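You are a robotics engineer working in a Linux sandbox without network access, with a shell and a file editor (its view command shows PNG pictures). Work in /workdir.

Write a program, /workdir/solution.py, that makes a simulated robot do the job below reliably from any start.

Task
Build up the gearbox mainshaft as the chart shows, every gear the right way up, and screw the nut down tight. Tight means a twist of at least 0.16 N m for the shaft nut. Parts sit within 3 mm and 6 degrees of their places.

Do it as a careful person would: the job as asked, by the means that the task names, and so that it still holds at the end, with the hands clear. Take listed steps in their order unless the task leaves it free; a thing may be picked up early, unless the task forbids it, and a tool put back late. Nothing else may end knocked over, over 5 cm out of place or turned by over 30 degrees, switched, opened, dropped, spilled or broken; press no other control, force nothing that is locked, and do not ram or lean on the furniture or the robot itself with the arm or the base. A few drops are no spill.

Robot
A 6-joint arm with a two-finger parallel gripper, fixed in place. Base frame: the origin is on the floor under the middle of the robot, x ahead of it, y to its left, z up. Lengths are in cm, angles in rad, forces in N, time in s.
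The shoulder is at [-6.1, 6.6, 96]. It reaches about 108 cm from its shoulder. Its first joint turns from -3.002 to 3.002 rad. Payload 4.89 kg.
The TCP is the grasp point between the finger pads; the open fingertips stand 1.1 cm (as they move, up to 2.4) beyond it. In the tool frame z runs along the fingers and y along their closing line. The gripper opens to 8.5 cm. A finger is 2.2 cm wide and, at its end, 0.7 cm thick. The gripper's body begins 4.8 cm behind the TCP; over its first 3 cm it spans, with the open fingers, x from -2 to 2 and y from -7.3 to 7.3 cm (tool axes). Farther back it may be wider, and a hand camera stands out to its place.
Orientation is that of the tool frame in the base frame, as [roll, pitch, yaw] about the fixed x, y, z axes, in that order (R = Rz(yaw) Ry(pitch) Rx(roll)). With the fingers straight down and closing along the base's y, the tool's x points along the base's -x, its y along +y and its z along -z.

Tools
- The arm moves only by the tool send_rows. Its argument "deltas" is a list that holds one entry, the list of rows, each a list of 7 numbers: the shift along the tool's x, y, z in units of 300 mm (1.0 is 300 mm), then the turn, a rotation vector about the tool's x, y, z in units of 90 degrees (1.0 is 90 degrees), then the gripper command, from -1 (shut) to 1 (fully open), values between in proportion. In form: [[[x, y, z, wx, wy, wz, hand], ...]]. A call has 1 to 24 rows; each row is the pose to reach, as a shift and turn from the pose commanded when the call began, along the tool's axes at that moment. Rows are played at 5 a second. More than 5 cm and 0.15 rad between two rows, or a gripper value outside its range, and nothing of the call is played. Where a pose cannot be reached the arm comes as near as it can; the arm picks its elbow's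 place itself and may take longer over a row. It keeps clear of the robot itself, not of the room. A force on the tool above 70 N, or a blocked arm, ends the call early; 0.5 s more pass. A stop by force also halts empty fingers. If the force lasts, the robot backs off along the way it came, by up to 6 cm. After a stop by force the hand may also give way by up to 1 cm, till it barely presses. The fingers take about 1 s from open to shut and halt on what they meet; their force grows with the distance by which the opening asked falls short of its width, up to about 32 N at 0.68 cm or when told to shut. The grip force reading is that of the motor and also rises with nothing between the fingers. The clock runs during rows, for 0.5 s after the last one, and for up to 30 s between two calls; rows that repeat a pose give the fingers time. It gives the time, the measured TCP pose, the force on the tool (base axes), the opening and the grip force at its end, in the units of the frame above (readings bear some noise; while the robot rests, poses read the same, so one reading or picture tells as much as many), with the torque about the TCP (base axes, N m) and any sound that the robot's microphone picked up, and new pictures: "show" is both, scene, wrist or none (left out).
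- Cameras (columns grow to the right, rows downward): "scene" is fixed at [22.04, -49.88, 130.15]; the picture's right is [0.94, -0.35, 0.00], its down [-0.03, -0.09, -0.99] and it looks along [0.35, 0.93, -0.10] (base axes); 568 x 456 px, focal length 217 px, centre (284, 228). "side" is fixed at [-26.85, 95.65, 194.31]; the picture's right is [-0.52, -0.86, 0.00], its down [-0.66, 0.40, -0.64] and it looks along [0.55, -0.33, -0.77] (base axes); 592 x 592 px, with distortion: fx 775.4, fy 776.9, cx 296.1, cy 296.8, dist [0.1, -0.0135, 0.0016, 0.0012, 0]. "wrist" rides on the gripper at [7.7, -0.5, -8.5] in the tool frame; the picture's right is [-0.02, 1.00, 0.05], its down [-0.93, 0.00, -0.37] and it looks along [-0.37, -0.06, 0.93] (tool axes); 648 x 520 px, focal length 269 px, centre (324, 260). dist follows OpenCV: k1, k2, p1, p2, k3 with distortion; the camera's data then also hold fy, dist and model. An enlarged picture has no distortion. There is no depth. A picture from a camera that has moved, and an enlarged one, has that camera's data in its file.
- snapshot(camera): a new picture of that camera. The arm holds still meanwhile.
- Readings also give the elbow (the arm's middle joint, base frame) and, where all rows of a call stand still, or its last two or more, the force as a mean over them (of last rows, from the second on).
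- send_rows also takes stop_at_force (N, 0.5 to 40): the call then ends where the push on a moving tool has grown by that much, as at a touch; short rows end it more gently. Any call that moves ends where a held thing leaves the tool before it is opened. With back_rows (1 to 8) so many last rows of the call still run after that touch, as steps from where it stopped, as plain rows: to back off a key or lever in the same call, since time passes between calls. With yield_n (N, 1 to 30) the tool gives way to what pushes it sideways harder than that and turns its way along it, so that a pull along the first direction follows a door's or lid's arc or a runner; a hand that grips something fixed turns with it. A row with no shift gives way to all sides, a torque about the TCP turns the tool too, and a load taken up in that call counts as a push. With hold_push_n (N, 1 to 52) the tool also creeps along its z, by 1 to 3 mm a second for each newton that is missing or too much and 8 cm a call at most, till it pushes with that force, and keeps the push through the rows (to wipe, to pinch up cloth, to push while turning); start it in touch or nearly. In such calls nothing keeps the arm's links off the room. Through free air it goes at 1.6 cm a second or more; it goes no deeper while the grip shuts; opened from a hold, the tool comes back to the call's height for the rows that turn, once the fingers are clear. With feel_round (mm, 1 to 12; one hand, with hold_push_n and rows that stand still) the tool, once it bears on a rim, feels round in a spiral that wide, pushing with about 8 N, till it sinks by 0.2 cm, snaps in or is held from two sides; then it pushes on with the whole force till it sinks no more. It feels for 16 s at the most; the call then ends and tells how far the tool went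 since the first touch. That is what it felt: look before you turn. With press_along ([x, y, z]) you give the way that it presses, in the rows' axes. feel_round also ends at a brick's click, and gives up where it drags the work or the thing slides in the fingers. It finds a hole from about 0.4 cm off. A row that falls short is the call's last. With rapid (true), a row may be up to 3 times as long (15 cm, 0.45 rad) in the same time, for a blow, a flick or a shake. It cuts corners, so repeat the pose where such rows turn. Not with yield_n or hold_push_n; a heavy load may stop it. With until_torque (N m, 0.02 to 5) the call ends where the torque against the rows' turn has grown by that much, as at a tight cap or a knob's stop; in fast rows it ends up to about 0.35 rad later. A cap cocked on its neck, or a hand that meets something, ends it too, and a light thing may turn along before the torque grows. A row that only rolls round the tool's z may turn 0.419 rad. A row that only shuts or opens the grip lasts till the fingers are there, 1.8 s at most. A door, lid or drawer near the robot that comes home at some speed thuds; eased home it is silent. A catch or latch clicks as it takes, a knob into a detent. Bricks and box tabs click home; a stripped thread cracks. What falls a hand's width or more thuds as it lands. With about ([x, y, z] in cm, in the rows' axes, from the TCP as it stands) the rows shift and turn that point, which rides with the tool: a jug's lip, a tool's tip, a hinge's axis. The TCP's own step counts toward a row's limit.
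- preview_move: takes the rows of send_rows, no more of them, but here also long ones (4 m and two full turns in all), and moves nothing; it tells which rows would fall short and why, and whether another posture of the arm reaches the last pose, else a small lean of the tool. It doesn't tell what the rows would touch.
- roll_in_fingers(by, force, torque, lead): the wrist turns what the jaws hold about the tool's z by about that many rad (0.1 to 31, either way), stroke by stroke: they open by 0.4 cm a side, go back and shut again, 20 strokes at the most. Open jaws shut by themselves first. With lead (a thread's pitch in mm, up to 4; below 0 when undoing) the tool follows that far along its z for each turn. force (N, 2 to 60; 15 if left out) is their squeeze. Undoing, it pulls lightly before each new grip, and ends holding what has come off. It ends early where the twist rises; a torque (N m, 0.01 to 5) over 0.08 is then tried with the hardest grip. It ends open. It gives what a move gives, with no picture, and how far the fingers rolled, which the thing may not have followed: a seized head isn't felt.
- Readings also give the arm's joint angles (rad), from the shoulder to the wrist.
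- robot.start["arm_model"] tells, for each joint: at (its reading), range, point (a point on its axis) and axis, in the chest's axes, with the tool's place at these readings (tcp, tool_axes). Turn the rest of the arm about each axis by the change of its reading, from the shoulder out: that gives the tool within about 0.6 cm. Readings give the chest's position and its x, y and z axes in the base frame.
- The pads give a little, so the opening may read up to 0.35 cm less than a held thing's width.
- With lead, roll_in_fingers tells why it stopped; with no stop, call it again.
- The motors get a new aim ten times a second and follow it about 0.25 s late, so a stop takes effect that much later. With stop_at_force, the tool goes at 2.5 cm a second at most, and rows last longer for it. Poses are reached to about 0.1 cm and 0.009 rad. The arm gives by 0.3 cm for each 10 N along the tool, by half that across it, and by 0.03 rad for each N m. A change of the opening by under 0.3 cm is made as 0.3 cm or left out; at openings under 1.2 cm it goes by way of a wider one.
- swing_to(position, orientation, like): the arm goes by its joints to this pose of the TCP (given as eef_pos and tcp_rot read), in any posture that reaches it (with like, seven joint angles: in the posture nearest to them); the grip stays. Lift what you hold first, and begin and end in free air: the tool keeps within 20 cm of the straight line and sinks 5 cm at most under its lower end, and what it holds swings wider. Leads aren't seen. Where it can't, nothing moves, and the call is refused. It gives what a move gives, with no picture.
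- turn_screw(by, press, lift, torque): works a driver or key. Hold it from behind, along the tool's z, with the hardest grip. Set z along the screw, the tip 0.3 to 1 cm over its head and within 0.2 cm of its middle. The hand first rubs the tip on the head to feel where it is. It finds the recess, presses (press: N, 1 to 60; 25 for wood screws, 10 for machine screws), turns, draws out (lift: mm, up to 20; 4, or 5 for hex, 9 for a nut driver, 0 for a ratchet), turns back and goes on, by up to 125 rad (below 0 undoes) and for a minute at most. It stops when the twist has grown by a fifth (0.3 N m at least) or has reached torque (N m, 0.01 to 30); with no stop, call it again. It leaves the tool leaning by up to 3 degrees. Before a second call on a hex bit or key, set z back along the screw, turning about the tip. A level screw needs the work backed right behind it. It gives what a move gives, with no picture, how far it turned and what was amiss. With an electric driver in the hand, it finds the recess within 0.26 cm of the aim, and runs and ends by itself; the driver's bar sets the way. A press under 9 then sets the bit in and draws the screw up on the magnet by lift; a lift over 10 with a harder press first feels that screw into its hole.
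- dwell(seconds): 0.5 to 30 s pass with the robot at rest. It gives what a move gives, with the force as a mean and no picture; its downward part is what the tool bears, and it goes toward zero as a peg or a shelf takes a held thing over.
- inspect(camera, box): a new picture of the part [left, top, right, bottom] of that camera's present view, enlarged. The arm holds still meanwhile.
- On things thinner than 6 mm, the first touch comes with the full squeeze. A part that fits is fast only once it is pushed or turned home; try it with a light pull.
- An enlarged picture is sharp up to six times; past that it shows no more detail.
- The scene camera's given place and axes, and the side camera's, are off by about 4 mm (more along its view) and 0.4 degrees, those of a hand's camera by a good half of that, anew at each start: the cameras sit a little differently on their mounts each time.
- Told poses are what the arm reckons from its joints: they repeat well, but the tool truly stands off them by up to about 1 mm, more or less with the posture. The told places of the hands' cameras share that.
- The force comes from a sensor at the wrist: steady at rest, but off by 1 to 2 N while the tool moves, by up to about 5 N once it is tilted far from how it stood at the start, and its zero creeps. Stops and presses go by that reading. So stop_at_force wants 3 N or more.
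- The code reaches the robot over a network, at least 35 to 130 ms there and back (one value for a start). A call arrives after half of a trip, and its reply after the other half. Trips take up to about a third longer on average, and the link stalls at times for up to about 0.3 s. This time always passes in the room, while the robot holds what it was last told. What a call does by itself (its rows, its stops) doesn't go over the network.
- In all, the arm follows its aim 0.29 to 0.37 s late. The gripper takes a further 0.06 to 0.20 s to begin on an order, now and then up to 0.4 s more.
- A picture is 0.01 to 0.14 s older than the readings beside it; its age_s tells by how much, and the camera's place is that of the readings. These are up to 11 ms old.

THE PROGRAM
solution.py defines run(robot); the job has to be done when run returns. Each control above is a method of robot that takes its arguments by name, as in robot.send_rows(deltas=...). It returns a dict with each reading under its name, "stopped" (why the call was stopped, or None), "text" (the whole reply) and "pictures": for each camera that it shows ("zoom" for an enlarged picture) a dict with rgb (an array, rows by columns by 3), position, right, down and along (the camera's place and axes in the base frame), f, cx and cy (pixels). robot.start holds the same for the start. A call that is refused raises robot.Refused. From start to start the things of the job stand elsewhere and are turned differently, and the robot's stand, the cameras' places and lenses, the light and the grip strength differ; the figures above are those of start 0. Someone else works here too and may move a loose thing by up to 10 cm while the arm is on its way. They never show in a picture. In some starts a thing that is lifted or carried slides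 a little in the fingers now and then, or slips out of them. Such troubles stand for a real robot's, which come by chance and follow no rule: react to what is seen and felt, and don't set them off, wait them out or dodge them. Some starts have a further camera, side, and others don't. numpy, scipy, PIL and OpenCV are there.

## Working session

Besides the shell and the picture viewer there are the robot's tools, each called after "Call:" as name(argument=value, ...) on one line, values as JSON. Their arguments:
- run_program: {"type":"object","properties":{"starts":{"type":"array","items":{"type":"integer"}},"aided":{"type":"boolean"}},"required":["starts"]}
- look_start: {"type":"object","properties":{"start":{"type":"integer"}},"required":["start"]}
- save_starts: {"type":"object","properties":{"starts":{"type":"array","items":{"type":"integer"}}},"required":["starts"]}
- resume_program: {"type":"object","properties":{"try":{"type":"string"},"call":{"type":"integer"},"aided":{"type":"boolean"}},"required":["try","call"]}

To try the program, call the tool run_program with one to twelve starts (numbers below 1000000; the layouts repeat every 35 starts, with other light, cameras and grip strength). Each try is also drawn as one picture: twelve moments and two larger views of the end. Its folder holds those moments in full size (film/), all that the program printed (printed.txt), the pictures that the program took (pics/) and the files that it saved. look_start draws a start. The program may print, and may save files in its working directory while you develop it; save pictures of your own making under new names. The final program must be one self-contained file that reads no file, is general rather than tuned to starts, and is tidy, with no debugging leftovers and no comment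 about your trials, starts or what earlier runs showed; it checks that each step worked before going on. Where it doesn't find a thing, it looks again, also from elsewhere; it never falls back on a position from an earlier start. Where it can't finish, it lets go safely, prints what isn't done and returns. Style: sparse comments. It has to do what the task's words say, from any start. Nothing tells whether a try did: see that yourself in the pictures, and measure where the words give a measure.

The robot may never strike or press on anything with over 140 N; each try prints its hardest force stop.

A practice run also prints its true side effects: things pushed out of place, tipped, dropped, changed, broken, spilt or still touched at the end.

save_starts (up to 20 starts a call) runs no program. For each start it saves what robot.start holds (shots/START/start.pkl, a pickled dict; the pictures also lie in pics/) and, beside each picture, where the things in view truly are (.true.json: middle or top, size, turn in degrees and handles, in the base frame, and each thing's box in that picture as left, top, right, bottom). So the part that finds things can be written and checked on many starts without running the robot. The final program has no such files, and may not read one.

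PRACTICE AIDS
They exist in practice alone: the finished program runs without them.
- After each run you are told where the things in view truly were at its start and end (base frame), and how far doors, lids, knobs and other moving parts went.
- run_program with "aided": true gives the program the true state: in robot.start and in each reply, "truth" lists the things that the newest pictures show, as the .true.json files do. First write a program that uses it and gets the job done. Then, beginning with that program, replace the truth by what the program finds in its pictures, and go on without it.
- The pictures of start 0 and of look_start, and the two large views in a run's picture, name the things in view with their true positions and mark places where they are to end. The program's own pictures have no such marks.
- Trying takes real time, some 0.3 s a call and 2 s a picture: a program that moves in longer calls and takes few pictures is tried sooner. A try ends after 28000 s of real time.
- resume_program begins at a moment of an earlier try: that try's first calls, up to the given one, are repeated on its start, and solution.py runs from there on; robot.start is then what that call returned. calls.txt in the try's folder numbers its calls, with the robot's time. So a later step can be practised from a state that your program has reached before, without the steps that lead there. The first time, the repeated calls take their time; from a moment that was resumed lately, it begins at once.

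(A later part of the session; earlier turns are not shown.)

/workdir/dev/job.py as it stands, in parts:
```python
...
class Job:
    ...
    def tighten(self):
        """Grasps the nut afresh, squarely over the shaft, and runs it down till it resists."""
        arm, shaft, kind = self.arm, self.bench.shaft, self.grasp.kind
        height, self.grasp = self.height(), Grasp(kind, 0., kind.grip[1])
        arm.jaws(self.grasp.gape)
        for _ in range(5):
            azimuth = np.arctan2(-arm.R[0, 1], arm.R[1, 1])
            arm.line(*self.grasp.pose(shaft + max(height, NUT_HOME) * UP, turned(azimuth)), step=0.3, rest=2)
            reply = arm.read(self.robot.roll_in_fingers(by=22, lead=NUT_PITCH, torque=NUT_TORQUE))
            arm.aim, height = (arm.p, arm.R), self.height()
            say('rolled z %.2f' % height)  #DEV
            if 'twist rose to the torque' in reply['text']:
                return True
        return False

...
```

Call:
run_program(starts=[43,63,64,65,66,67,69,72])

```text
start 43: the program ran to its end; ended at 1192 s after 521 calls; force stops 0; side effects: none; picture: runs/020_start43/film.png
truly, at the start (base frame, cm): large bearing middle [66.8, 44.3, 75.3], turned -105.0 degrees; thrust washer middle [5.9, 77.6, 76.0], turned -43.0 degrees; gear bush middle [16.6, 71.2, 76.3], turned -122.0 degrees; first gear middle [46.7, 49.0, 76.3], turned -147.0 degrees; baulk ring middle [50.7, 35.3, 75.0], turned 72.0 degrees; synchro hub middle [57.2, 43.0, 75.5], turned -139.0 degrees; baulk ring middle [34.4, 85.2, 75.0], turned -145.0 degrees; gear bush middle [53.6, 61.6, 76.3], turned -133.0 degrees; second gear middle [28.9, 66.8, 76.3], turned -9.0 degrees; thrust washer middle [12.3, 84.1, 76.0], turned -43.0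 degrees; third gear middle [31.3, 49.7, 75.7], turned 32.0 degrees; wide spacer middle [74.0, 29.0, 75.4], turned -172.0 degrees; fourth gear middle [18.4, 61.3, 75.7], turned -115.0 degrees; blue shim middle [16.5, 88.9, 76.0], turned -43.0 degrees; small bearing middle [47.0, 68.8, 75.2], turned 82.0 degrees; narrow spacer middle [34.2, 77.0, 75.1], turned 59.0 degrees
truly, at the end (base frame, cm): large bearing middle [40.1, 60.8, 79.7], turned -88.0 degrees; thrust washer middle [40.1, 60.7, 89.0], turned -38.0 degrees; gear bush middle [40.1, 60.8, 87.1], turned -143.0 degrees; first gear middle [40.1, 60.9, 82.5], turned -136.0 degrees; baulk ring middle [40.1, 60.8, 85.8], turned 111.0 degrees; synchro hub middle [40.1, 60.8, 84.8], turned -104.0 degrees; baulk ring middle [40.1, 60.8, 83.8], turned -116.0 degrees; gear bush middle [40.1, 60.8, 82.5], turned -176.0 degrees; second gear middle [40.1, 60.8, 87.1], turned 44.0 degrees; thrust washer middle [40.1, 60.8, 80.6], turned -42.0 degrees; third gear middle [40.1, 60.8, 90.3], turned 18.0 degrees; wide spacer middle [40.1, 60.7, 92.2], turned -135.0 degrees; fourth gear middle [40.1, 60.8, 94.1], turned -131.0 degrees; blue shim middle [40.1, 60.8, 95.4], turned -48.0 degrees; small bearing middle [40.1, 60.8, 96.2], turned -51.0 degrees; narrow spacer middle [40.1, 60.7, 97.3], turned 48.0 degrees
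blue shim: it is not where it lay; trying again
Stopped at the shaft nut: it did not go down tight. Not done: shaft nut.

start 63: the program ran to its end; ended at 1225 s after 524 calls; force stops 0; side effects: none; picture: runs/020_start63/film.png
truly, at the start (base frame, cm): large bearing middle [54.5, 54.2, 74.1], turned -139.0 degrees; thrust washer middle [18.0, 55.1, 74.8], turned -37.0 degrees; gear bush middle [38.9, 36.6, 75.1], turned -49.0 degrees; first gear middle [63.2, 29.3, 75.1], turned -46.0 degrees; baulk ring middle [71.3, 23.5, 73.8], turned -74.0 degrees; synchro hub middle [58.7, 19.0, 74.3], turned -80.0 degrees; baulk ring middle [22.0, 72.0, 73.8], turned -47.0 degrees; gear bush middle [43.2, 57.9, 75.1], turned -142.0 degrees; second gear middle [74.7, 43.6, 75.1], turned -43.0 degrees; thrust washer middle [22.9, 61.4, 74.8], turned -37.0 degrees; third gear middle [67.4, 14.6, 74.5], turned -51.0 degrees; wide spacer middle [55.0, 25.5, 74.2], turned -78.0 degrees; fourth gear middle [36.7, 48.6, 74.5], turned 140.0 degrees; blue shim middle [27.4, 67.4, 74.8], turned -37.0 degrees; small bearing middle [6.9, 59.8, 74.0], turned -148.0 degrees; narrow spacer middle [37.1, 30.5, 73.9], turned -159.0 degrees
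truly, at the end (base frame, cm): large bearing middle [53.7, 41.6, 78.5], turned -141.0 degrees; thrust washer middle [53.6, 41.6, 87.8], turned -67.0 degrees; gear bush middle [53.7, 41.5, 81.3], turned -52.0 degrees; first gear middle [53.7, 41.5, 81.3], turned -32.0 degrees; baulk ring middle [53.6, 41.6, 82.6], turned -19.0 degrees; synchro hub middle [53.6, 41.5, 83.6], turned -79.0 degrees; baulk ring middle [53.6, 41.6, 84.6], turned -134.0 degrees; gear bush middle [53.6, 41.6, 85.9], turned -145.0 degrees; second gear middle [53.6, 41.6, 85.9], turned -57.0 degrees; third gear middle [53.7, 41.6, 89.1], turned -9.0 degrees; wide spacer middle [53.6, 41.5, 91.0], turned -62.0 degrees; fourth gear middle [53.7, 41.6, 92.9], turned 125.0 degrees; blue shim middle [53.7, 41.5, 94.2], turned -70.0 degrees; small bearing middle [53.7, 41.6, 95.0], turned 164.0 degrees; narrow spacer middle [53.6, 41.6, 96.1], turned -157.0 degrees; fifth gear middle [53.6, 41.6, 97.7], turned 142.0 degrees
synchro hub: it is not in the fingers; trying again
Stopped at the shaft nut: it did not go down tight. Not done: shaft nut.

start 64: the program ran to its end; ended at 2050 s after 997 calls; force stops 0; side effects: none; picture: runs/020_start64/film.png
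truly, at the start (base frame, cm): large bearing middle [48.3, 46.2, 75.0], turned 42.0 degrees; thrust washer middle [-7.9, 73.3, 75.7], turned -25.0 degrees; gear bush middle [1.2, 66.3, 76.0], turned -92.0 degrees; first gear middle [51.5, 70.5, 76.0], turned -40.0 degrees; baulk ring middle [38.6, 48.9, 74.7], turned -65.0 degrees; synchro hub middle [68.5, 43.7, 75.2], turned 155.0 degrees; baulk ring middle [29.8, 74.1, 74.7], turned 128.0 degrees; gear bush middle [13.1, 71.6, 76.0], turned -60.0 degrees; second gear middle [41.1, 60.2, 76.0], turned -103.0 degrees; thrust washer middle [-4.5, 79.8, 75.7], turned -36.0 degrees; third gear middle [57.5, 55.5, 75.4], turned -10.0 degrees; wide spacer middle [32.1, 40.8, 75.1], turned -128.0 degrees; fourth gear middle [6.8, 62.5, 75.4], turned -89.0 degrees; blue shim middle [0.1, 86.1, 75.7], turned -32.0 degrees; small bearing middle [-9.3, 89.5, 74.9], turned 159.0 degrees; narrow spacer middle [38.3, 38.3, 74.8], turned -26.0 degrees
truly, at the end (base frame, cm): large bearing middle [28.7, 62.9, 79.4], turned 45.0 degrees; first gear middle [28.7, 63.0, 82.2], turned -54.0 degrees; synchro hub middle [28.7, 63.0, 84.5], turned 178.0 degrees; second gear middle [28.7, 62.9, 86.8], turned -169.0 degrees; third gear middle [28.7, 63.0, 90.0], turned 11.0 degrees; fourth gear middle [28.7, 62.9, 93.8], turned -107.0 degrees; small bearing middle [28.7, 63.0, 95.9], turned 128.0 degrees; narrow spacer middle [28.7, 62.9, 97.0], turned -2.0 degrees; fifth gear middle [28.7, 62.9, 98.6], turned 100.0 degrees; lock washer middle [28.6, 62.9, 99.9], turned -27.0 degrees; shaft nut middle [28.7, 62.9, 100.9], turned -92.0 degrees
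small bearing: it sticks on the shaft; trying again
small bearing: it sticks on the shaft; trying again
small bearing: it sticks on the shaft; trying again
small bearing: it sticks on the shaft; trying again
small bearing: it sticks on the shaft; trying again
small bearing: it is not in the fingers; trying again
Stopped at the shaft nut: it did not go down tight. Not done: shaft nut.

start 65: the program ran to its end; ended at 1216 s after 541 calls; force stops 0; side effects: none; picture: runs/020_start65/film.png
truly, at the start (base frame, cm): large bearing middle [40.0, 32.2, 74.9], turned -134.0 degrees; thrust washer middle [7.6, 74.1, 75.6], turned -53.0 degrees; gear bush middle [19.1, 62.4, 75.9], turned -71.0 degrees; first gear middle [47.8, 57.1, 75.9], turned 180.0 degrees; baulk ring middle [28.8, 41.1, 74.6], turned 32.0 degrees; synchro hub middle [32.6, 63.4, 75.1], turned 93.0 degrees; baulk ring middle [45.4, 15.7, 74.6], turned -132.0 degrees; gear bush middle [63.1, 36.6, 75.9], turned -149.0 degrees; second gear middle [46.8, 26.5, 75.9], turned -54.0 degrees; thrust washer middle [14.0, 78.9, 75.6], turned -53.0 degrees; third gear middle [21.9, 71.3, 75.3], turned -21.0 degrees; wide spacer middle [51.3, 32.6, 75.0], turned 0.0 degrees; fourth gear middle [22.2, 48.4, 75.3], turned -16.0 degrees; blue shim middle [20.0, 83.3, 75.6], turned -53.0 degrees; small bearing middle [36.8, 76.3, 74.8], turned -132.0 degrees; narrow spacer middle [62.7, 49.2, 74.7], turned -68.0 degrees
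truly, at the end (base frame, cm): large bearing middle [38.2, 51.3, 79.3], turned -88.0 degrees; thrust washer middle [38.2, 51.4, 88.6], turned -37.0 degrees; first gear middle [38.2, 51.4, 82.1], turned 126.0 degrees; synchro hub middle [38.2, 51.4, 84.4], turned 138.0 degrees; gear bush middle [38.2, 51.4, 86.7], turned 55.0 degrees; second gear middle [38.2, 51.4, 86.7], turned -25.0 degrees; third gear middle [38.2, 51.4, 89.9], turned -43.0 degrees; wide spacer middle [38.1, 51.3, 91.8], turned 23.0 degrees; fourth gear middle [38.1, 51.3, 93.7], turned -24.0 degrees; blue shim middle [38.2, 51.4, 95.0], turned -73.0 degrees; small bearing middle [38.2, 51.3, 95.8], turned -82.0 degrees; narrow spacer middle [38.2, 51.3, 96.9], turned -54.0 degrees; fifth gear middle [38.2, 51.4, 98.5], turned 142.0 degrees; lock washer middle [38.1, 51.3, 99.8], turned -46.0 degrees; shaft nut middle [38.2, 51.4, 100.9], turned -45.0 degrees
gear bush: it is not in the fingers; trying again
Stopped at the shaft nut: it did not go down tight. Not done: shaft nut.

start 66: the program ran to its end; ended at 1266 s after 563 calls; force stops 0; side effects: none; picture: runs/020_start66/film.png
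truly, at the start (base frame, cm): large bearing middle [49.8, 74.3, 74.9], turned -139.0 degrees; thrust washer middle [26.7, 75.8, 75.6], turned -53.0 degrees; gear bush middle [28.6, 65.9, 75.9], turned 57.0 degrees; first gear middle [55.0, 66.9, 75.9], turned 23.0 degrees; baulk ring middle [77.5, 36.5, 74.6], turned 111.0 degrees; synchro hub middle [60.3, 29.4, 75.1], turned -66.0 degrees; baulk ring middle [70.8, 31.3, 74.6], turned 72.0 degrees; gear bush middle [48.7, 49.2, 75.9], turned -130.0 degrees; second gear middle [61.8, 39.5, 75.9], turned -81.0 degrees; thrust washer middle [32.5, 79.7, 75.6], turned -49.0 degrees; third gear middle [67.3, 57.0, 75.3], turned -60.0 degrees; wide spacer middle [82.7, 28.4, 75.0], turned 35.0 degrees; fourth gear middle [38.4, 55.9, 75.3], turned -54.0 degrees; blue shim middle [38.7, 85.1, 75.6], turned -53.0 degrees; small bearing middle [61.9, 20.3, 74.8], turned -178.0 degrees; narrow spacer middle [26.5, 87.9, 74.7], turned -107.0 degrees
truly, at the end (base frame, cm): large bearing middle [56.9, 53.2, 79.3], turned -77.0 degrees; thrust washer middle [57.0, 53.2, 88.6], turned -53.0 degrees; gear bush middle [56.9, 53.1, 86.7], turned 33.0 degrees; first gear middle [57.0, 53.1, 82.1], turned 14.0 degrees; baulk ring middle [56.9, 53.1, 85.4], turned 115.0 degrees; synchro hub middle [56.9, 53.2, 84.4], turned -74.0 degrees; baulk ring middle [57.0, 53.2, 83.3], turned 23.0 degrees; gear bush middle [56.9, 53.1, 82.1], turned -133.0 degrees; second gear middle [56.9, 53.2, 86.7], turned -104.0 degrees; thrust washer middle [56.9, 53.1, 80.2], turned -55.0 degrees; third gear middle [56.9, 53.2, 89.9], turned 142.0 degrees; wide spacer middle [56.9, 53.2, 91.8], turned 59.0 degrees; fourth gear middle [56.9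, 53.2, 93.7], turned -65.0 degrees; blue shim middle [56.9, 53.2, 95.0], turned -58.0 degrees; small bearing middle [56.9, 53.1, 95.8], turned -150.0 degrees; narrow spacer middle [56.9, 53.1, 96.9], turned -139.0 degrees
Stopped at the shaft nut: it did not go down tight. Not done: shaft nut.

start 67: the program ran to its end; ended at 1357 s after 588 calls; force stops 0; side effects: none; picture: runs/020_start67/film.png
truly, at the start (base frame, cm): large bearing middle [65.2, -36.7, 73.8], turned 62.0 degrees; thrust washer middle [81.9, -19.3, 74.5], turned -143.0 degrees; gear bush middle [36.0, -57.9, 74.8], turned 132.0 degrees; first gear middle [37.8, -46.9, 74.8], turned 122.0 degrees; baulk ring middle [19.9, -65.1, 73.5], turned 140.0 degrees; synchro hub middle [69.0, -52.0, 74.0], turned -116.0 degrees; baulk ring middle [90.9, -40.2, 73.5], turned 99.0 degrees; gear bush middle [56.1, -31.5, 74.8], turned -45.0 degrees; second gear middle [93.5, -22.5, 74.8], turned -147.0 degrees; thrust washer middle [85.9, -24.5, 74.5], turned -144.0 degrees; third gear middle [47.7, -52.8, 74.2], turned -121.0 degrees; wide spacer middle [53.1, -61.6, 73.9], turned 97.0 degrees; fourth gear middle [63.2, -27.7, 74.2], turned -143.0 degrees; blue shim middle [90.3, -30.5, 74.5], turned -144.0 degrees; small bearing middle [48.2, -36.4, 73.7], turned -138.0 degrees; narrow spacer middle [75.4, -28.1, 73.6], turned 97.0 degrees
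truly, at the end (base frame, cm): large bearing middle [58.2, -48.4, 78.2], turned -4.0 degrees; thrust washer middle [58.2, -48.4, 79.1], turned -144.0 degrees; gear bush middle [58.1, -48.5, 85.6], turned 154.0 degrees; first gear middle [58.1, -48.5, 81.0], turned 138.0 degrees; baulk ring middle [58.1, -48.4, 84.3], turned -171.0 degrees; synchro hub middle [58.1, -48.4, 83.3], turned 113.0 degrees; baulk ring middle [58.2, -48.4, 82.2], turned 107.0 degrees; gear bush middle [58.2, -48.4, 81.0], turned -54.0 degrees; second gear middle [58.1, -48.4, 85.6], turned 147.0 degrees; thrust washer middle [58.1, -48.5, 87.5], turned -132.0 degrees; third gear middle [58.2, -48.4, 88.8], turned 163.0 degrees; wide spacer middle [58.2, -48.4, 90.7], turned 84.0 degrees; fourth gear middle [58.2, -48.4, 92.6], turned -158.0 degrees; blue shim middle [58.2, -48.4, 93.9], turned -168.0 degrees; small bearing middle [58.2, -48.5, 94.7], turned -137.0 degrees; narrow spacer middle [58.2, -48.4, 95.8], turned 76.0 degrees
thrust washer: it is not where it lay; trying again
thrust washer: it has shifted too far in the fingers; trying again
Stopped at the shaft nut: it did not go down tight. Not done: shaft nut.

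start 69: the program ran to its end; ended at 633 s after 309 calls; force stops 0; side effects: none; picture: runs/020_start69/film.png
truly, at the start (base frame, cm): large bearing middle [26.8, 65.9, 74.4], turned -42.0 degrees; thrust washer middle [14.9, 85.3, 75.1], turned -58.0 degrees; gear bush middle [12.2, 92.5, 75.4], turned -27.0 degrees; first gear middle [42.4, 74.2, 75.4], turned -18.0 degrees; baulk ring middle [52.4, 28.3, 74.1], turned 106.0 degrees; synchro hub middle [60.6, 45.1, 74.6], turned 59.0 degrees; baulk ring middle [40.7, 41.0, 74.1], turned 51.0 degrees; gear bush middle [26.3, 55.2, 75.4], turned 6.0 degrees; second gear middle [50.5, 52.7, 75.4], turned -50.0 degrees; thrust washer middle [20.5, 88.7, 75.1], turned -57.0 degrees; third gear middle [34.4, 86.7, 74.8], turned -23.0 degrees; wide spacer middle [80.2, 59.6, 74.5], turned -7.0 degrees; fourth gear middle [64.1, 57.2, 74.8], turned -164.0 degrees; blue shim middle [28.5, 94.9, 75.1], turned -42.0 degrees; small bearing middle [43.1, 47.5, 74.3], turned 34.0 degrees; narrow spacer middle [26.0, 77.7, 74.2], turned -57.0 degrees
truly, at the end (base frame, cm): large bearing middle [44.9, 61.4, 78.8], turned -42.0 degrees; thrust washer middle [14.9, 85.3, 75.1], turned -58.0 degrees; gear bush middle [12.2, 92.5, 75.4], turned -27.0 degrees; first gear middle [42.4, 74.2, 75.4], turned -18.0 degrees; baulk ring middle [52.4, 28.3, 74.1], turned 106.0 degrees; synchro hub middle [60.6, 45.1, 74.6], turned 59.0 degrees; baulk ring middle [40.7, 41.0, 74.1], turned 51.0 degrees; gear bush middle [26.3, 55.2, 75.4], turned 6.0 degrees; second gear middle [50.5, 52.7, 75.4], turned -50.0 degrees; thrust washer middle [20.5, 88.7, 75.1], turned -58.0 degrees; third gear middle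 [34.4, 86.7, 74.8], turned -23.0 degrees; wide spacer middle [80.2, 59.6, 74.5], turned -7.0 degrees; fourth gear middle [64.1, 57.2, 74.8], turned -164.0 degrees; blue shim middle [28.5, 94.9, 75.1], turned -42.0 degrees; small bearing middle [43.1, 47.5, 74.3], turned 34.0 degrees; narrow spacer middle [26.0, 77.7, 74.2], turned -57.0 degrees
Stopped at the thrust washer: there is no free place to lay it down. Not done: thrust washer, gear bush, first gear, baulk ring, synchro hub, baulk ring, gear bush, second gear, thrust washer, third gear, wide spacer, fourth gear, blue shim, small bearing, narrow spacer, fifth gear, lock washer, shaft nut.

start 72: the program ran to its end; ended at 1498 s after 715 calls; force stops 0; side effects: none; picture: runs/020_start72/film.png
truly, at the start (base frame, cm): large bearing middle [89.8, 44.4, 74.2], turned -162.0 degrees; thrust washer middle [34.7, 76.8, 74.9], turned -60.0 degrees; gear bush middle [65.8, 64.7, 75.2], turned 25.0 degrees; first gear middle [71.8, 24.9, 75.2], turned -47.0 degrees; baulk ring middle [64.9, 19.0, 73.9], turned 175.0 degrees; synchro hub middle [56.4, 63.5, 74.4], turned -81.0 degrees; baulk ring middle [48.0, 93.9, 73.9], turned -160.0 degrees; gear bush middle [33.7, 91.7, 75.2], turned 141.0 degrees; second gear middle [68.4, 35.1, 75.2], turned 148.0 degrees; thrust washer middle [40.3, 79.9, 74.9], turned -60.0 degrees; third gear middle [46.9, 74.0, 74.6], turned -74.0 degrees; wide spacer middle [60.7, 25.6, 74.3], turned -135.0 degrees; fourth gear middle [41.2, 63.0, 74.6], turned -117.0 degrees; blue shim middle [46.0, 83.1, 74.9], turned -51.0 degrees; small bearing middle [78.8, 46.5, 74.1], turned -60.0 degrees; narrow spacer middle [51.1, 49.0, 74.0], turned 33.0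 degrees
truly, at the end (base frame, cm): large bearing middle [62.6, 50.8, 78.6], turned -132.0 degrees; thrust washer middle [62.6, 50.8, 87.9], turned -33.0 degrees; first gear middle [62.7, 50.8, 81.4], turned -25.0 degrees; synchro hub middle [62.6, 50.8, 83.7], turned -78.0 degrees; gear bush middle [62.6, 50.8, 86.0], turned 108.0 degrees; second gear middle [62.7, 50.8, 86.0], turned -170.0 degrees; third gear middle [62.6, 50.8, 89.2], turned -72.0 degrees; wide spacer middle [62.6, 50.8, 91.1], turned -116.0 degrees; fourth gear middle [62.7, 50.8, 93.0], turned -136.0 degrees; blue shim middle [62.6, 50.8, 94.3], turned -75.0 degrees; small bearing middle [62.7, 50.8, 95.2], turned -59.0 degrees; narrow spacer middle [62.7, 50.8, 96.3], turned 29.0 degrees; fifth gear middle [62.7, 50.8, 97.9], turned 161.0 degrees; lock washer middle [62.6, 50.8, 99.2], turned -53.0 degrees; shaft nut middle [62.6, 50.8, 100.1], turned 122.0 degrees
large bearing: the hand met something; trying again
thrust washer: it is not in the fingers; trying again
baulk ring: it is not in the fingers; trying again
thrust washer: it is not in the fingers; trying again
thrust washer: it is not in the fingers; trying again
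thrust washer: the hand met something; trying again
Stopped at the shaft nut: it did not go down tight. Not done: shaft nut.
```

```bash
cd /workdir && cat dev/sec.sh; for s in 43 72; do echo == $s; awk '/===== shaft nut/{f=1} f' runs/020_start$s/log.txt | cut -c1-420; done
```

```text
# run start part [n]
sed -n "/===== $3/,\$p" /workdir/runs/$1_start$2/log.txt | sed -E 's/T \[[^]]*\] //; s/ g [0-9.]+//; s/stopped in row.*asked.*//' | head -${4:-30} | tail -n +${5:-1} | cut -c1-140
== 43
 961.9 ===== shaft nut 26.9
 961.9   grasp lean 0 low 0.30 turn 8 free 1.78 world 0 roll 0 direct
 966.2   look [ 0.01 -0.01  0.07] m 0.90 
 970.2    down [-0.04 -0.   -0.05] | F [0.5 0.8 0.9] T [-0.14, 0.06, 0.02] w 3.93 g 0.0
 972.5    shut | F [0.3 1.2 0.9] T [-0.18, 0.02, 0.01] w 2.67 g 33.2
 974.1    lifted | F [ 0.2  0.7 -0.4] T [-0.13, 0.02, 0.01] w 2.67 g 33.8
 979.7   in hand [0.06 0.02 0.07] tilt -0.2 m 0.77  
 985.0    STOP z 26.97 off [-0.04  0.  ] | F [0.  0.7 1.2] T [-0.16, 0.05, 0.0] w 2.67 g 32.9 stopped in row 12: the force on the tool changed by as much as was asked; the commanded pose now lies on the row's line, as far along as the tool got
1053.1    rolled z 26.55 | F [0.5 0.7 0.7] T [-0.08, 0.07, 0.01] w 4.11 g 0.0 fingers rolled: 18.326 strokes: 7
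1117.5    rolled z 26.35 | F [0.2 0.1 0.6] T [-0.03, 0.02, 0.01] w 4.11 g 0.1 fingers rolled: 15.708 strokes: 6
1153.8    rolled z 26.28 | F [0.2 0.9 1. ] T [-0.13, 0.04, 0.01] w 4.11 g 0.1 fingers rolled: 3.526 strokes: 4 stopped: the twist at the wrist rose to the torque asked for
1167.6    rolled z 26.29 | F [0.3 0.9 0.7] T [-0.17, 0.03, 0.0] w 4.11 g 0.0 fingers rolled: 0.0 strokes: 2 stopped: the twist at the wrist rose to the torque asked for
1181.3    rolled z 26.30 | F [0.4 0.5 0.4] T [-0.11, 0.01, 0.01] w 4.11 g 0.1 fingers rolled: 0.0 strokes: 2 stopped: the twist at the wrist rose to the torque asked for
1187.2   SEATED [-0.01 -0.03  0.01] m 0.73 
1187.2 Traceback (most recent call last):
  File "solution.py", line 1523, in run
    job.fit_part(name, seat, sum(name == other for other, _ in steps))
    ~~~~~~~~~~~~^^^^^^^^^^^^^^^^^^^^^^^^^^^^^^^^^^^^^^^^^^^^^^^^^^^^^^
  File "solution.py", line 1495, in fit_part
    raise Trouble('it did not go down tight')
<run_path>.Trouble: it did not go down tight

== 72
1235.3 ===== shaft nut 26.9
1235.3   grasp lean 30 low 0.30 turn 112 free 1.17 world 30 roll 0 staging
1241.8   look [-0.   -0.03  0.07] m 0.93 
1245.5    down [ 0.02  0.02 -0.03] | F [-0.6  0.4  2. ] T [-0.12, -0.17, 0.0] w 3.95 g 0.1
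1247.2    shut | F [-0.6  0.4  2.3] T [-0.14, -0.19, 0.0] w 2.7 g 33.4
1248.6    lifted | F [-0.9  0.7 -0.3] T [-0.09, -0.11, -0.02] w 2.7 g 33.4
1248.6 ===== shaft nut 26.9
1248.6   grasp lean 0 low 0.30 turn 0 free 7.09 world 0 roll 0 direct
1248.6   lay down at [60.64 26.8  73.47] False
1255.3   in hand [-0.04  0.01 -0.01] tilt -0.1 m 0.80  
1261.4    STOP z 0.05 off [ 0.01 -0.01] | F [-1.4 -1.   0.2] T [0.07, -0.2, 0.06] w 2.7 g 33.4 stopped in row 10: the force on the tool changed by as much as was asked; the commanded pose now lies on the row's line, as far along as the tool got
1271.4 size_up [60.64 26.8  73.47] shaft nut [60.72 26.83 73.47] tilt 1 m 0.84 e 1.18
1271.4 note shaft nut [60.72 26.83 73.47] tilt 0 m 0.00 e 0.00
1271.4   grasp lean 0 low 0.30 turn 0 free 7.09 world 0 roll 0 direct
1275.8   look [-0.02  0.    0.08] m 0.92 
1279.5    down [-0.03 -0.06 -0.04] | F [-0.4 -0.5  0.8] T [0.06, -0.05, 0.0] w 3.91 g 0.0
1281.4    shut | F [-0.6 -0.3  1.1] T [0.01, -0.05, 0.0] w 2.7 g 35.0
1282.8    lifted | F [-0.9 -0.4 -0.5] T [0.04, -0.12, -0.01] w 2.7 g 33.9
1287.3   in hand [ 0.09  0.05 -0.06] tilt -0.9 m 0.78  
1292.7    STOP z 26.88 off [0.06 0.03] | F [-0.6  0.6  1.6] T [0.01, -0.08, 0.0] w 2.7 g 34.2 stopped in row 14: the force on the tool changed by as much as was asked; the commanded pose now lies on the row's line, as far along as the tool got
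1360.5    rolled z 26.44 | F [-0.  -0.2 -0.2] T [0.01, -0.01, -0.02] w 4.1 g 0.0 fingers rolled: 18.326 strokes: 7
1425.6    rolled z 26.21 | F [-0.1  0.1  0.4] T [0.02, -0.03, -0.01] w 4.1 g 0.0 fingers rolled: 15.708 strokes: 6
1460.9    rolled z 26.12 | F [-0.6 -0.4  0.8] T [0.07, -0.07, -0.02] w 4.1 g 0.1 fingers rolled: 3.56 strokes: 4 stopped: the twist at the wrist rose to the torque asked for
1474.3    rolled z 26.13 | F [-0.4  0.1  1.1] T [-0.01, -0.02, 0.0] w 4.1 g 0.0 fingers rolled: 0.0 strokes: 2 stopped: the twist at the wrist rose to the torque asked for
1487.7    rolled z 26.14 | F [-0.9 -0.6  0.5] T [0.05, -0.12, 0.0] w 4.1 g 0.1 fingers rolled: 0.0 strokes: 2 stopped: the twist at the wrist rose to the torque asked for
1493.3   SEATED [-0.01 -0.02  0.04] m 0.72 
1493.3 Traceback (most recent call last):
  File "solution.py", line 1523, in run
    job.fit_part(name, seat, sum(name == other for other, _ in steps))
    ~~~~~~~~~~~~^^^^^^^^^^^^^^^^^^^^^^^^^^^^^^^^^^^^^^^^^^^^^^^^^^^^^^
  File "solution.py", line 1495, in fit_part
    raise Trouble('it did not go down tight')
<run_path>.Trouble: it did not go down tight
```

```bash
cd /workdir && grep -n "roll_in_fingers" -B14 -A14 dev/job_old.py | cut -c1-200; grep -h "rolled" runs/01[0-4]*/log.txt | cut -c1-420 | head -8
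```

```text
263-                self.on_shaft(kind, seat - 0.9 * kind.shape.hexagon)
264-                bench.room.put((name, seat), bench.shaft, bench.shaft, kind.radius, bench.shaft[2] + seat + kind.height)
265-                return
266-            except Setback as setback:
267-                log('SETBACK', setback); print('setback', name, setback)  #DEV
268-                if self.grasp and not self.holding():
269-                    near = self.foot()
270-                    self.let_go(-arm.R[:, 2] if np.hypot(*(near - bench.shaft)[:2]) < 3 else UP)
271-                    log('   lost at', near, 'now', true(kind, near, self.robot))  #DEV
272-        raise Trouble('it could not be fitted')
273-
274-    def tighten(self):
275-        arm = self.arm
276-        for _ in range(4):
277:            reply = arm.read(self.robot.roll_in_fingers(by=22, lead=NUT_PITCH, torque=NUT_TORQUE))
278-            arm.aim = arm.p, arm.R
279-            say('rolled z %.2f' % (self.foot() - self.bench.shaft)[2])  #DEV
280-            if 'twist' in reply['text']:
281-                break
 181.2    rolled foot [-0.02 -0.04 26.54] yaw 2.57 | F [0.3 0.1 0.3] T [-0.01, 0.06, 0.01] w 4.13 g 0.0 fingers rolled: 12.008 strokes: 5
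 233.6    rolled foot [-0.01 -0.04 26.18] yaw 1.99 | F [0.2 0.3 0.2] T [-0.03, 0.01, 0.02] w 4.13 g 0.1 fingers rolled: 12.008 strokes: 5
 287.1    rolled foot [ 0.02 -0.14 25.96] yaw 1.42 | F [-0.1 -0.   0.5] T [-0.05, -0.02, 0.0] w 4.13 g 0.1 fingers rolled: 12.008 strokes: 5
 312.1    rolled foot [-0.03 -0.02 25.93] yaw 0.02 | F [-0.4 -0.   0.3] T [0.05, -0.05, 0.0] w 4.13 g 0.1 fingers rolled: 1.379 strokes: 3 stopped: the twist at the wrist rose to the torque asked for
 325.1    rolled foot [-0.02 -0.03 25.95] yaw 0.01 | F [-0.2 -0.   0.2] T [0.02, 0.02, 0.01] w 4.13 g 0.0 fingers rolled: 0.0 strokes: 2 stopped: the twist at the wrist rose to the torque asked for
 337.6    rolled foot [-0.02 -0.02 25.97] yaw 0.00 | F [-0.   0.2  0.6] T [-0.03, -0.01, 0.0] w 4.13 g 0.1 fingers rolled: 0.0 strokes: 2 stopped: the twist at the wrist rose to the torque asked for
 350.9    rolled foot [-0.01 -0.02 25.98] yaw 0.00 | F [0.1 0.  0.3] T [-0.02, -0.03, 0.0] w 4.13 g 0.1 fingers rolled: 0.0 strokes: 2 stopped: the twist at the wrist rose to the torque asked for
 363.7    rolled foot [ 0.02 -0.03 25.98] yaw 0.00 | F [0.  0.  0.6] T [0.0, 0.04, 0.0] w 4.13 g 0.0 fingers rolled: 0.0 strokes: 2 stopped: the twist at the wrist rose to the torque asked for
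```

```bash
cd /workdir && sed -i "s/if 'twist rose to the torque' in reply/if 'rose to the torque' in reply/" dev/job.py && grep -v "^ *[0-9.]* note" runs/020_start69/log.txt | head -8 | cut -c1-300; grep note runs/020_start69/log.txt | head -22 | cut -c1-100; sh dev/sec.sh 020 69 'thrust washer' 90
```

```text
  41.6 fit_shaft 0.60
  41.6 find_chart [47.75 87.34 73.79] rel [17.21 19.55] angle 6
  41.6 measure_shaft True [44.979, 61.444, 73.79] [0.8166, 0.5771, 0.0] [0.28185, 0.04415, 0.12105, -0.0008, 0.00022, 0.00629]
 130.2 size_up [50.6  52.8  73.79] second gear [50.61 52.81 73.74] tilt 0 m 0.77 e 2.21
 140.3 size_up [42.52 74.25 73.79] first gear [42.56 74.29 73.66] tilt 0 m 0.90 e 2.95
 149.2 size_up [64.16 57.34 73.79] fourth gear [64.13 57.36 73.79] tilt 1 m 0.51 e 0.86
 161.9 size_up [41.85 75.57 73.79] wide spacer [42.81 74.16 76.99] tilt 59 m 0.32 e -0.12
 170.9 size_up [43.19 48.08 73.79] wide spacer [43.09 49.32 77.5 ] tilt 96 m 0.18 e -0.50
  54.4 note fifth gear [49.87 36.29 73.79] tilt 0 m 0.91 e 2.95
  54.4 note baulk ring [52.47 28.4  73.78] tilt 0 m 0.83 e 1.42
  54.4 note lock washer [62.55 31.69 74.98] tilt 1 m 0.86 e 1.56
  54.4 note synchro hub [60.68 45.18 73.81] tilt 0 m 0.82 e 2.42
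  63.6 note lock washer [62.53 31.67 74.99] tilt 1 m 0.85 e 1.52
  67.3 note second gear [50.6  52.79 73.79] tilt 0 m 0.84 e 2.53
  67.3 note small bearing [43.2  47.51 73.77] tilt 0 m 0.76 e 2.17
  67.3 note baulk ring [40.76 41.09 73.78] tilt 0 m 0.82 e 1.38
  67.3 note shaft nut [33.26 58.93 73.8 ] tilt 0 m 0.88 e 1.27
  73.0 note lock washer [62.56 31.67 74.99] tilt 1 m 0.86 e 1.55
  80.2 note second gear [50.59 52.81 73.79] tilt 0 m 0.88 e 2.76
  85.1 note first gear [42.55 74.28 73.79] tilt 0 m 0.91 e 2.98
  88.5 note gear bush [26.38 55.33 73.78] tilt 0 m 0.71 e 1.27
  88.5 note large bearing [26.86 66.04 73.77] tilt 0 m 0.78 e 2.30
  91.8 note narrow spacer [26.07 77.81 73.78] tilt 0 m 0.68 e 1.08
  91.8 note thrust washer [14.98 85.46 74.96] tilt 0 m 0.75 e 1.23
  91.8 note thrust washer [14.97 85.45 74.96] tilt 0 m 0.76 e 1.25
  91.8 note first gear [42.56 74.28 73.79] tilt 0 m 0.90 e 2.96
  91.8 note third gear [34.54 86.91 73.79] tilt 0 m 0.84 e 2.55
 102.3 note gear bush [12.29 92.59 73.78] tilt 0 m 0.79 e 1.55
 102.3 note thrust washer [14.97 85.41 74.96] tilt 1 m 0.80 e 1.36
 102.3 note thrust washer [20.56 88.87 74.96] tilt 1 m 0.79 e 1.33
 603.7 ===== thrust washer 5.8
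 603.7   grasp lean 0 low 0.03 turn 3 free 0.00 world 1 roll 0 staging
 612.0   look [-0.01 -0.04  0.04] m 0.85 
 615.9    down [ 0.23 -0.13  0.03] | F [-0.1  0.3  0.3] w 6.04
 617.6    shut | F [0.  0.1 0.4] w 4.77
 619.7    lifted | F [-0.1  0.2 -0.5] w 4.77
 619.7   in hand [-0.23  0.02 -0.01] tilt -0.5 m 0.86  SLID
 619.7 ===== thrust washer 5.8
 619.7 Traceback (most recent call last):
  File "solution.py", line 1523, in run
    job.fit_part(name, seat, sum(name == other for other, _ in steps))
    ~~~~~~~~~~~~^^^^^^^^^^^^^^^^^^^^^^^^^^^^^^^^^^^^^^^^^^^^^^^^^^^^^^
  File "solution.py", line 1465, in fit_part
    near = self.lay_down(seat)
  File "solution.py", line 1427, in lay_down
    raise Trouble('there is no free place to lay it down')
<run_path>.Trouble: there is no free place to lay it down
```

```bash
cd /workdir && sh dev/sec.sh 020 64 'small bearing' 75
```

```text
 822.6 ===== small bearing 21.0
 822.6   grasp lean 35 low 0.15 turn 0 free 2.05 world 35 roll 0 direct
 827.5   look [0.04 0.03 0.02] m 0.86 
 831.5    down [-0.08 -0.03 -0.02] | F [ 0.  -1.4  0.7] w 5.92
 833.4    shut | F [ 0.1 -1.4  0.8] w 4.63
 834.9    lifted | F [ 0.4 -1.5 -0.8] w 4.63
 840.2   in hand [0.11 0.02 0.06] tilt -0.1 m 0.85  
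 846.7    sank z 22.61 off [ 0.02 -0.06] | F [-0.2 -1.9 -0.4] w 4.63
 846.7   in hand [ 0.03 -0.01  0.  ] tilt -0.2 m 0.85  
 849.9     probe +0.53 at +0.493 [-1.32  0.54  0.1 ]
 851.2     probe +0.62 at +0.491 [-5.03  0.84  0.12]
 853.1     probe -0.46 at -0.349 [2.92 0.3  0.18]
 853.1   felt 0.071 play 0.420 of 0.425
 856.5    sank z 22.05 off [ 0.05 -0.07] | F [-0.2 -2.  -0.5] w 4.63
 860.2    STOP z 21.36 off [ 0.04 -0.03] | F [ 0.1 -1.8  0.4] w 4.63 
 860.2   in hand [-0.05 -0.01  0.04] tilt -0.1 m 0.85  
 863.2      pressed z 21.40 off [ 0.03 -0.03] dF [ 0.25 -0.06  4.78] | F [-0.  -1.8  4.3] w 4.63
 866.5      stirred z 21.37 | F [-0.4 -1.2  2.9] w 4.63
 869.2    STOP z 21.36 off [ 0.03 -0.04] | F [-0.3 -1.6  0.3] w 4.63 
 869.2   in hand [-0.03 -0.01 -0.  ] tilt -0.2 m 0.83  
 872.3      pressed z 21.36 off [ 0.03 -0.04] dF [0.03 0.1  4.61] | F [-0.3 -1.9  4.2] w 4.63
 875.6      stirred z 21.32 | F [ 0.  -1.5  3.2] w 4.63
 878.3    STOP z 21.32 off [ 0.03 -0.06] | F [-0.2 -1.6  0.2] w 4.63 
 878.3   in hand [ 0.03  0.03 -0.01] tilt -0.3 m 0.84  
 881.1      pressed z 21.31 off [ 0.03 -0.06] dF [0.24 0.07 4.8 ] | F [-0.1 -1.7  4.3] w 4.63
 884.4      stirred z 21.27 | F [ 0.  -0.9  3.1] w 4.63
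 885.5   AGAIN
 886.8   in hand [ 0.03 -0.   -0.04] tilt -0.1 m 0.85  
 889.8     probe +0.53 at +0.551 [-2.59  0.75  0.26]
 891.7     probe -0.40 at -0.296 [ 0.02 -0.38  0.12]
 893.0     probe -0.50 at -0.328 [ 3.81  0.27 -0.66]
 893.0   felt 0.112 play 0.439 of 0.425
 896.6    sank z 22.10 off [ 0.08 -0.08] | F [-0.  -1.8 -0.3] w 4.63
 900.3    STOP z 21.36 off [ 0.07 -0.08] | F [-0.3 -1.7  0.4] w 4.63 
 900.3   in hand [-0.06  0.    0.05] tilt -0.2 m 0.85  
 903.2      pressed z 21.40 off [ 0.06 -0.09] dF [-0.1   0.16  4.26] | F [-0.2 -1.8  4. ] w 4.63
 906.5      stirred z 21.37 | F [ 0.2 -0.7  2.9] w 4.63
 909.2    STOP z 21.36 off [ 0.07 -0.09] | F [-0.2 -2.   0.2] w 4.63 
 909.2   in hand [-0.08  0.    0.  ] tilt -0.1 m 0.86  
 911.9      pressed z 21.37 off [ 0.07 -0.09] dF [-0.18  0.22  4.36] | F [-0.3 -1.8  4.1] w 4.63
 915.2      stirred z 21.36 | F [ 0.  -1.4  2.8] w 4.63
 917.9    STOP z 21.35 off [ 0.06 -0.06] | F [-0.2 -1.3  0.1] w 4.63 
 917.9   in hand [-0.01 -0.02 -0.04] tilt -0.2 m 0.86  
 920.7      pressed z 21.31 off [ 0.07 -0.06] dF [-0.16  0.3   4.1 ] | F [-0.4 -1.8  3.8] w 4.63
 924.0      stirred z 21.27 | F [ 0.1 -1.3  2.6] w 4.63
 925.1   AGAIN
 926.5   in hand [-0.07  0.02  0.03] tilt -0.0 m 0.86  
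 929.7     probe +0.53 at +0.462 [-7.12  1.12  1.88]
 931.6     probe -0.49 at -0.333 [0.05 0.39 0.21]
 932.9     probe -0.59 at -0.377 [3.08 0.55 0.26]
 932.9   felt 0.042 play 0.419 of 0.425
 936.5    sank z 22.11 off [ 0.15 -0.1 ] | F [-0.2 -1.7 -0.4] w 4.63
 940.2    STOP z 21.40 off [ 0.09 -0.08] | F [ 0.1 -1.5  0. ] w 4.63 
 940.2   in hand [ 0.05 -0.02 -0.02] tilt -0.2 m 0.86  
 943.1      pressed z 21.38 off [ 0.1  -0.08] dF [-0.05 -0.13  4.32] | F [-0.1 -1.8  3.9] w 4.63
 946.4      stirred z 21.35 | F [-0.2 -1.7  3.8] w 4.63
 949.1    STOP z 21.35 off [ 0.1  -0.08] | F [-0.1 -1.6  0. ] w 4.63 
 949.1   in hand [ 0.08 -0.01 -0.02] tilt -0.3 m 0.86  
 951.9      pressed z 21.33 off [ 0.11 -0.08] dF [ 0.12 -0.16  4.46] | F [-0.  -1.7  4. ] w 4.63
 955.2      stirred z 21.30 | F [ 0.  -1.6  3.9] w 4.63
 957.8    STOP z 21.29 off [ 0.11 -0.06] | F [ 0.  -1.4  0.4] w 4.63 
 957.8   in hand [ 0.05 -0.03 -0.02] tilt -0.3 m 0.86  
 960.7      pressed z 21.26 off [ 0.11 -0.06] dF [ 0.1  -0.13  4.33] | F [-0.  -1.7  3.9] w 4.63
 964.1      stirred z 21.23 | F [-0.4 -1.3  2.9] w 4.63
 965.2   AGAIN
 966.5 SETBACK it sticks on the shaft
 966.5 ===== small bearing 21.0
 970.5   grasp lean 35 low 0.15 turn 0 free 3.18 world 35 roll 0 direct
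 970.5   lay down at [56.64 60.92 74.22] False
 975.7   in hand [0.   0.01 0.06] tilt 0.1 m 0.86  
 982.7    STOP z 0.07 off [0.06 0.07] | F [ 0.3 -1.4  0.7] w 4.63 
 993.3 size_up [56.64 60.92 74.22] small bearing [56.64 60.94 74.26] tilt 1 m 0.74 e 2.08
 993.3 note small bearing [56.64 60.94 74.22] tilt 0 m 0.00 e 0.00
 993.3   grasp lean 35 low 0.15 turn 0 free 3.18 world 35 roll 0 direct
 999.0   look [0.02 0.03 0.03] m 0.89 
```

```bash
cd /workdir && sh dev/sec.sh 020 64 'blue shim' 24; sh dev/sec.sh 020 64 'small bearing' 600 76 | grep -E "=====|grasp|STOP|SEATED|LOST|lost|SETBACK|size_up|felt" | cut -c1-110 | awk 'NR%1==0' | tail -60
```

```text
 778.2 ===== blue shim 20.6
 778.2   grasp lean 35 low -0.45 turn 0 free 0.33 world 35 roll 0 direct
 784.1   look [0.01 0.01 0.03] m 0.93 
 788.1    down [-0.05  0.   -0.09] | F [-0.1 -1.6  0.6] w 5.04
 790.0    shut | F [-0.2 -1.7  0.6] w 3.79
 791.5    lifted | F [-0.6 -1.7 -0.1] w 3.79
 797.0   in hand [0.12 0.03 0.08] tilt -0.3 m 0.82  
 803.0    sank z 22.60 off [ 0.04 -0.06] | F [-0.3 -1.6  0.2] w 3.79
 803.0   in hand [0.08 0.01 0.01] tilt -0.5 m 0.82  
 805.5     probe +0.53 at +0.516 [ 0.01 -0.11 -0.01]
 806.9     probe +0.62 at +0.628 [-0.76  0.08  0.03]
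 808.2     probe +0.73 at +0.630 [-4.    0.17  0.25]
 810.1     probe -0.32 at -0.250 [ 2.42  1.17 -0.46]
 810.1   felt 0.190 play 0.440 of 0.425
 813.5    sank z 22.09 off [ 0.09 -0.05] | F [ 0.  -1.7  0.3] w 3.77
 817.4    STOP z 21.18 off [ 0.04 -0.03] | F [-0.1 -1.2  1.2] w 3.77 
 822.6   SEATED [0.02 0.01 0.04] m 0.87 
 822.6 ===== small bearing 21.0
 822.6   grasp lean 35 low 0.15 turn 0 free 2.05 world 35 roll 0 direct
 827.5   look [0.04 0.03 0.02] m 0.86 
 831.5    down [-0.08 -0.03 -0.02] | F [ 0.  -1.4  0.7] w 5.92
 833.4    shut | F [ 0.1 -1.4  0.8] w 4.63
 834.9    lifted | F [ 0.4 -1.5 -0.8] w 4.63
 840.2   in hand [0.11 0.02 0.06] tilt -0.1 m 0.85  
1372.5    STOP z 21.43 off [0.06 0.09] | F [-0.2 -2.1  0. ] w 4.68 
1381.3    STOP z 21.36 off [0.04 0.06] | F [-0.3 -2.   0.2] w 4.68 
1390.0    STOP z 21.28 off [0.07 0.05] | F [-0.1 -1.6  0.4] w 4.68 
1404.7   felt 0.100 play 0.431 of 0.425
1411.9    STOP z 21.39 off [0.09 0.09] | F [ 0.1 -2.   0. ] w 4.68 
1420.8    STOP z 21.37 off [0.09 0.09] | F [-0.2 -1.7 -0.2] w 4.68 
1429.8    STOP z 21.35 off [0.06 0.09] | F [-0.2 -1.7 -0.2] w 4.68 
1444.6   felt 0.015 play 0.444 of 0.425
1451.8    STOP z 21.40 off [0.12 0.05] | F [-0.4 -1.9  0.2] w 4.68 
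1460.7    STOP z 21.35 off [0.1  0.05] | F [-0.3 -2.  -0.1] w 4.68 
1469.6    STOP z 21.33 off [0.1  0.04] | F [ 0.1 -1.7 -0.2] w 4.68 
1478.0 SETBACK it sticks on the shaft
1478.0 ===== small bearing 21.0
1482.0   grasp lean 35 low 0.15 turn 0 free 3.18 world 35 roll 0 direct
1494.7    STOP z 0.05 off [0.07 0.07] | F [ 0.3 -1.6  0.5] w 4.68 
1505.2 size_up [56.64 60.92 74.22] small bearing [56.66 60.97 74.22] tilt 0 m 0.77 e 2.23
1505.2   grasp lean 35 low 0.15 turn 0 free 3.18 world 35 roll 0 direct
1536.0   felt 0.047 play 0.442 of 0.425
1543.1    STOP z 21.38 off [0.1  0.11] | F [-0.4 -1.3 -0.1] w 4.68 
1552.1    STOP z 21.33 off [0.08 0.1 ] | F [-0.2 -1.9 -0.4] w 4.68 
1560.8    STOP z 21.31 off [0.08 0.07] | F [ 0.1 -1.4 -0.2] w 4.68 
1575.3   felt 0.059 play 0.445 of 0.425
1582.6    STOP z 21.39 off [0.09 0.05] | F [ 0.3 -1.5  0. ] w 4.68 
1591.3    STOP z 21.36 off [0.09 0.04] | F [ 0.  -1.6  0. ] w 4.68 
1600.2    STOP z 21.29 off [0.1  0.03] | F [-0.2 -1.1  0.3] w 4.68 
1616.6   felt 0.038 play 0.422 of 0.425
1623.9    STOP z 21.35 off [0.1  0.03] | F [-0.1 -1.5  0.3] w 4.68 
1632.9    STOP z 21.34 off [0.11 0.02] | F [ 0.  -1.5  0.3] w 4.68 
1641.7    STOP z 21.30 off [0.12 0.04] | F [-0.3 -1.7  0.3] w 4.68 
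1650.2 SETBACK it sticks on the shaft
1650.2 ===== small bearing 21.0
1654.1   grasp lean 35 low 0.15 turn 0 free 3.18 world 35 roll 0 direct
1657.8    TRAVEL STOPPED | F [-0.2 -1.4  0.4] w 3.68 heard: thud stopped in row 12: the held thing left the to
1659.3    LOST | F [ 0.2 -1.3  0.2] w 3.68
1659.3 SETBACK it is not in the fingers
1659.3 ===== small bearing 21.0
1663.1    lost at [52.74 62.99 87.38] now 
1666.5   SEATED [-0.    0.    0.28] m 0.16 
1669.1   SEATED [ 0.04 -0.    0.3 ] m 0.20 
1686.9 size_up [48.99 55.8  74.22] small bearing [48.97 55.8  74.18] tilt 1 m 0.79 e 2.30
1686.9   grasp lean 35 low 0.15 turn 0 free 3.18 world 35 roll 0 direct
1716.2   felt 0.010 play 0.418 of 0.425
1722.9    STOP z 21.05 off [ 0.01 -0.01] | F [ 0.3 -1.6 -0.1] w 4.68 
1728.1   SEATED [-0.    0.06  0.02] m 0.88 
1728.1 ===== narrow spacer 22.2
1728.1   grasp lean 0 low 0.15 turn 0 free 2.58 world 0 roll 0 direct
1752.5    STOP z 22.18 off [ 0.06 -0.01] | F [0.6 0.3 0.3] w 2.8 
1758.9   SEATED [ 0.03 -0.    0.03] m 0.87 
1758.9 ===== fifth gear 23.2
1758.9   grasp lean 0 low 0.15 turn 0 free 2.69 world 0 roll 0 direct
1783.7    STOP z 23.24 off [ 0.07 -0.  ] | F [ 0.6 -0.2  0.5] w 5.04 
1789.8   SEATED [0.03 0.01 0.05] m 0.88 
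1789.8 ===== lock washer 25.4
1789.8   grasp lean 0 low -0.30 turn 28 free 0.39 world 0 roll 0 direct
1816.9    STOP z 25.73 off [0.04 0.02] | F [0.5 0.1 0.4] w 2.95 
1823.1   SEATED [-0.01  0.01  0.05] m 0.82 
1823.1 ===== shaft nut 26.9
1823.1   grasp lean 0 low 0.30 turn 17 free 7.10 world 0 roll 0 direct
1844.9    STOP z 26.85 off [ 0.09 -0.01] | F [1.  0.  0.5] w 2.67 
2045.3   SEATED [-0.03 -0.    0.03] m 0.90 
```

```bash
cd /workdir && for s in 43 63 65 66 67 72; do echo == $s; sh dev/sec.sh 020 $s 'small bearing' 40 | sed '/narrow/,$d' | grep -E "grasp|STOP|SEATED|pressed|stirred" | cut -c1-110; done; cat dev/last.py; ls runs/020_start64 runs/020_start64/pics | head -20
```

```text
== 43
 809.0   grasp lean 38 low 0.15 turn 133 free 1.15 world 38 roll 0 direct
 851.9    STOP z 21.05 off [-0.01 -0.06] | F [ 0.4 -0.1  0.3] w 4.68 
 857.6   SEATED [ 0.05 -0.04  0.04] m 0.85 
== 63
 843.8   grasp lean 35 low 0.15 turn 0 free 3.61 world 35 roll 0 direct
 884.0    STOP z 21.15 off [ 0.13 -0.05] | F [0.5 1.9 1.3] w 4.67 
 889.5   SEATED [0.05 0.   0.18] m 0.79 
== 65
 843.3   grasp lean 35 low 0.15 turn 63 free 1.72 world 35 roll 0 direct
 882.0    STOP z 21.02 off [-0.03  0.04] | F [3.6 0.4 0.2] w 4.64 
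 887.1   SEATED [ 0.   -0.02  0.04] m 0.81 
== 66
 844.5   grasp lean 35 low 0.15 turn 0 free 3.97 world 35 roll 0 direct
 882.0    STOP z 21.05 off [-0.01 -0.07] | F [ 0.6 -0.5  0.4] w 4.68 
 887.0   SEATED [ 0.04  0.02 -0.02] m 0.84 
== 67
 930.5   grasp lean 35 low 0.15 turn 0 free 3.58 world 35 roll 0 direct
 965.8    STOP z 21.05 off [0.03 0.03] | F [1.  0.5 0.8] w 4.68 
 971.2   SEATED [ 0.05 -0.03  0.05] m 0.84 
== 72
1027.3   grasp lean 35 low 0.15 turn 7 free 2.69 world 35 roll 0 direct
1061.3    STOP z 21.38 off [ 0.01 -0.05] | F [-1.8  0.4 -0.1] w 4.67 
1063.9      pressed z 21.39 off [ 0.01 -0.05] dF [0.09 0.84 4.53] | F [-1.7  0.2  3.6] w 4.67
1067.1      stirred z 21.34 | F [-1.4  0.1  2.1] w 4.67
1069.6    STOP z 21.34 off [ 0.02 -0.05] | F [-1.4  0.3  0. ] w 4.67 
1072.2      pressed z 21.33 off [ 0.03 -0.05] dF [0.06 0.86 3.96] | F [-1.7  0.2  3. ] w 4.67
1075.4      stirred z 21.28 | F [-1.6  0.2  1.8] w 4.67
1077.9    STOP z 21.28 off [ 0.02 -0.06] | F [-1.8  0.2 -0.1] w 4.67 
1080.5      pressed z 21.27 off [ 0.02 -0.06] dF [0.04 0.66 3.89] | F [-1.6  0.1  3. ] w 4.67
1083.7      stirred z 21.23 | F [-1.5  0.5  2.3] w 4.67
1099.8    STOP z 21.15 off [ 0.03 -0.02] | F [-0.7  0.2  0. ] w 4.67 
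1104.8   SEATED [-0.   -0.03 -0.02] m 0.37 
1107.2   SEATED [ 0.04 -0.02 -0.04] m 0.43 
1109.4   SEATED [ 0.01 -0.03 -0.04] m 0.44 
1111.7   SEATED [ 0.04 -0.03 -0.04] m 0.44 
import sys,glob,cv2,numpy as np
ims=[]
for a in sys.argv[2:]:
    s,*ks=a.split(':')
    F=sorted(glob.glob(f'/workdir/runs/{sys.argv[1]}_start{s}/pics/*.png'),key=lambda f:int(f.split('/')[-1].split('_')[0]))
    for k in ks or (-2,-1): ims.append(cv2.resize(cv2.imread(F[int(k)]),(432,347),interpolation=cv2.INTER_AREA))
n=min(4,len(ims))
while len(ims)%n: ims.append(0*ims[0])
cv2.imwrite('/tmp/m.png',np.vstack([np.hstack(ims[i:i+n]) for i in range(0,len(ims),n)]))
runs/020_start64:
calls.txt
film
film.png
keep.pkl
log.txt
pics
printed.txt
solution.py

runs/020_start64/pics:
000_scene.json
000_scene.png
000_side.json
000_side.png
000_wrist.json
000_wrist.png
002_wrist.json
002_wrist.png
005_wrist.json
```

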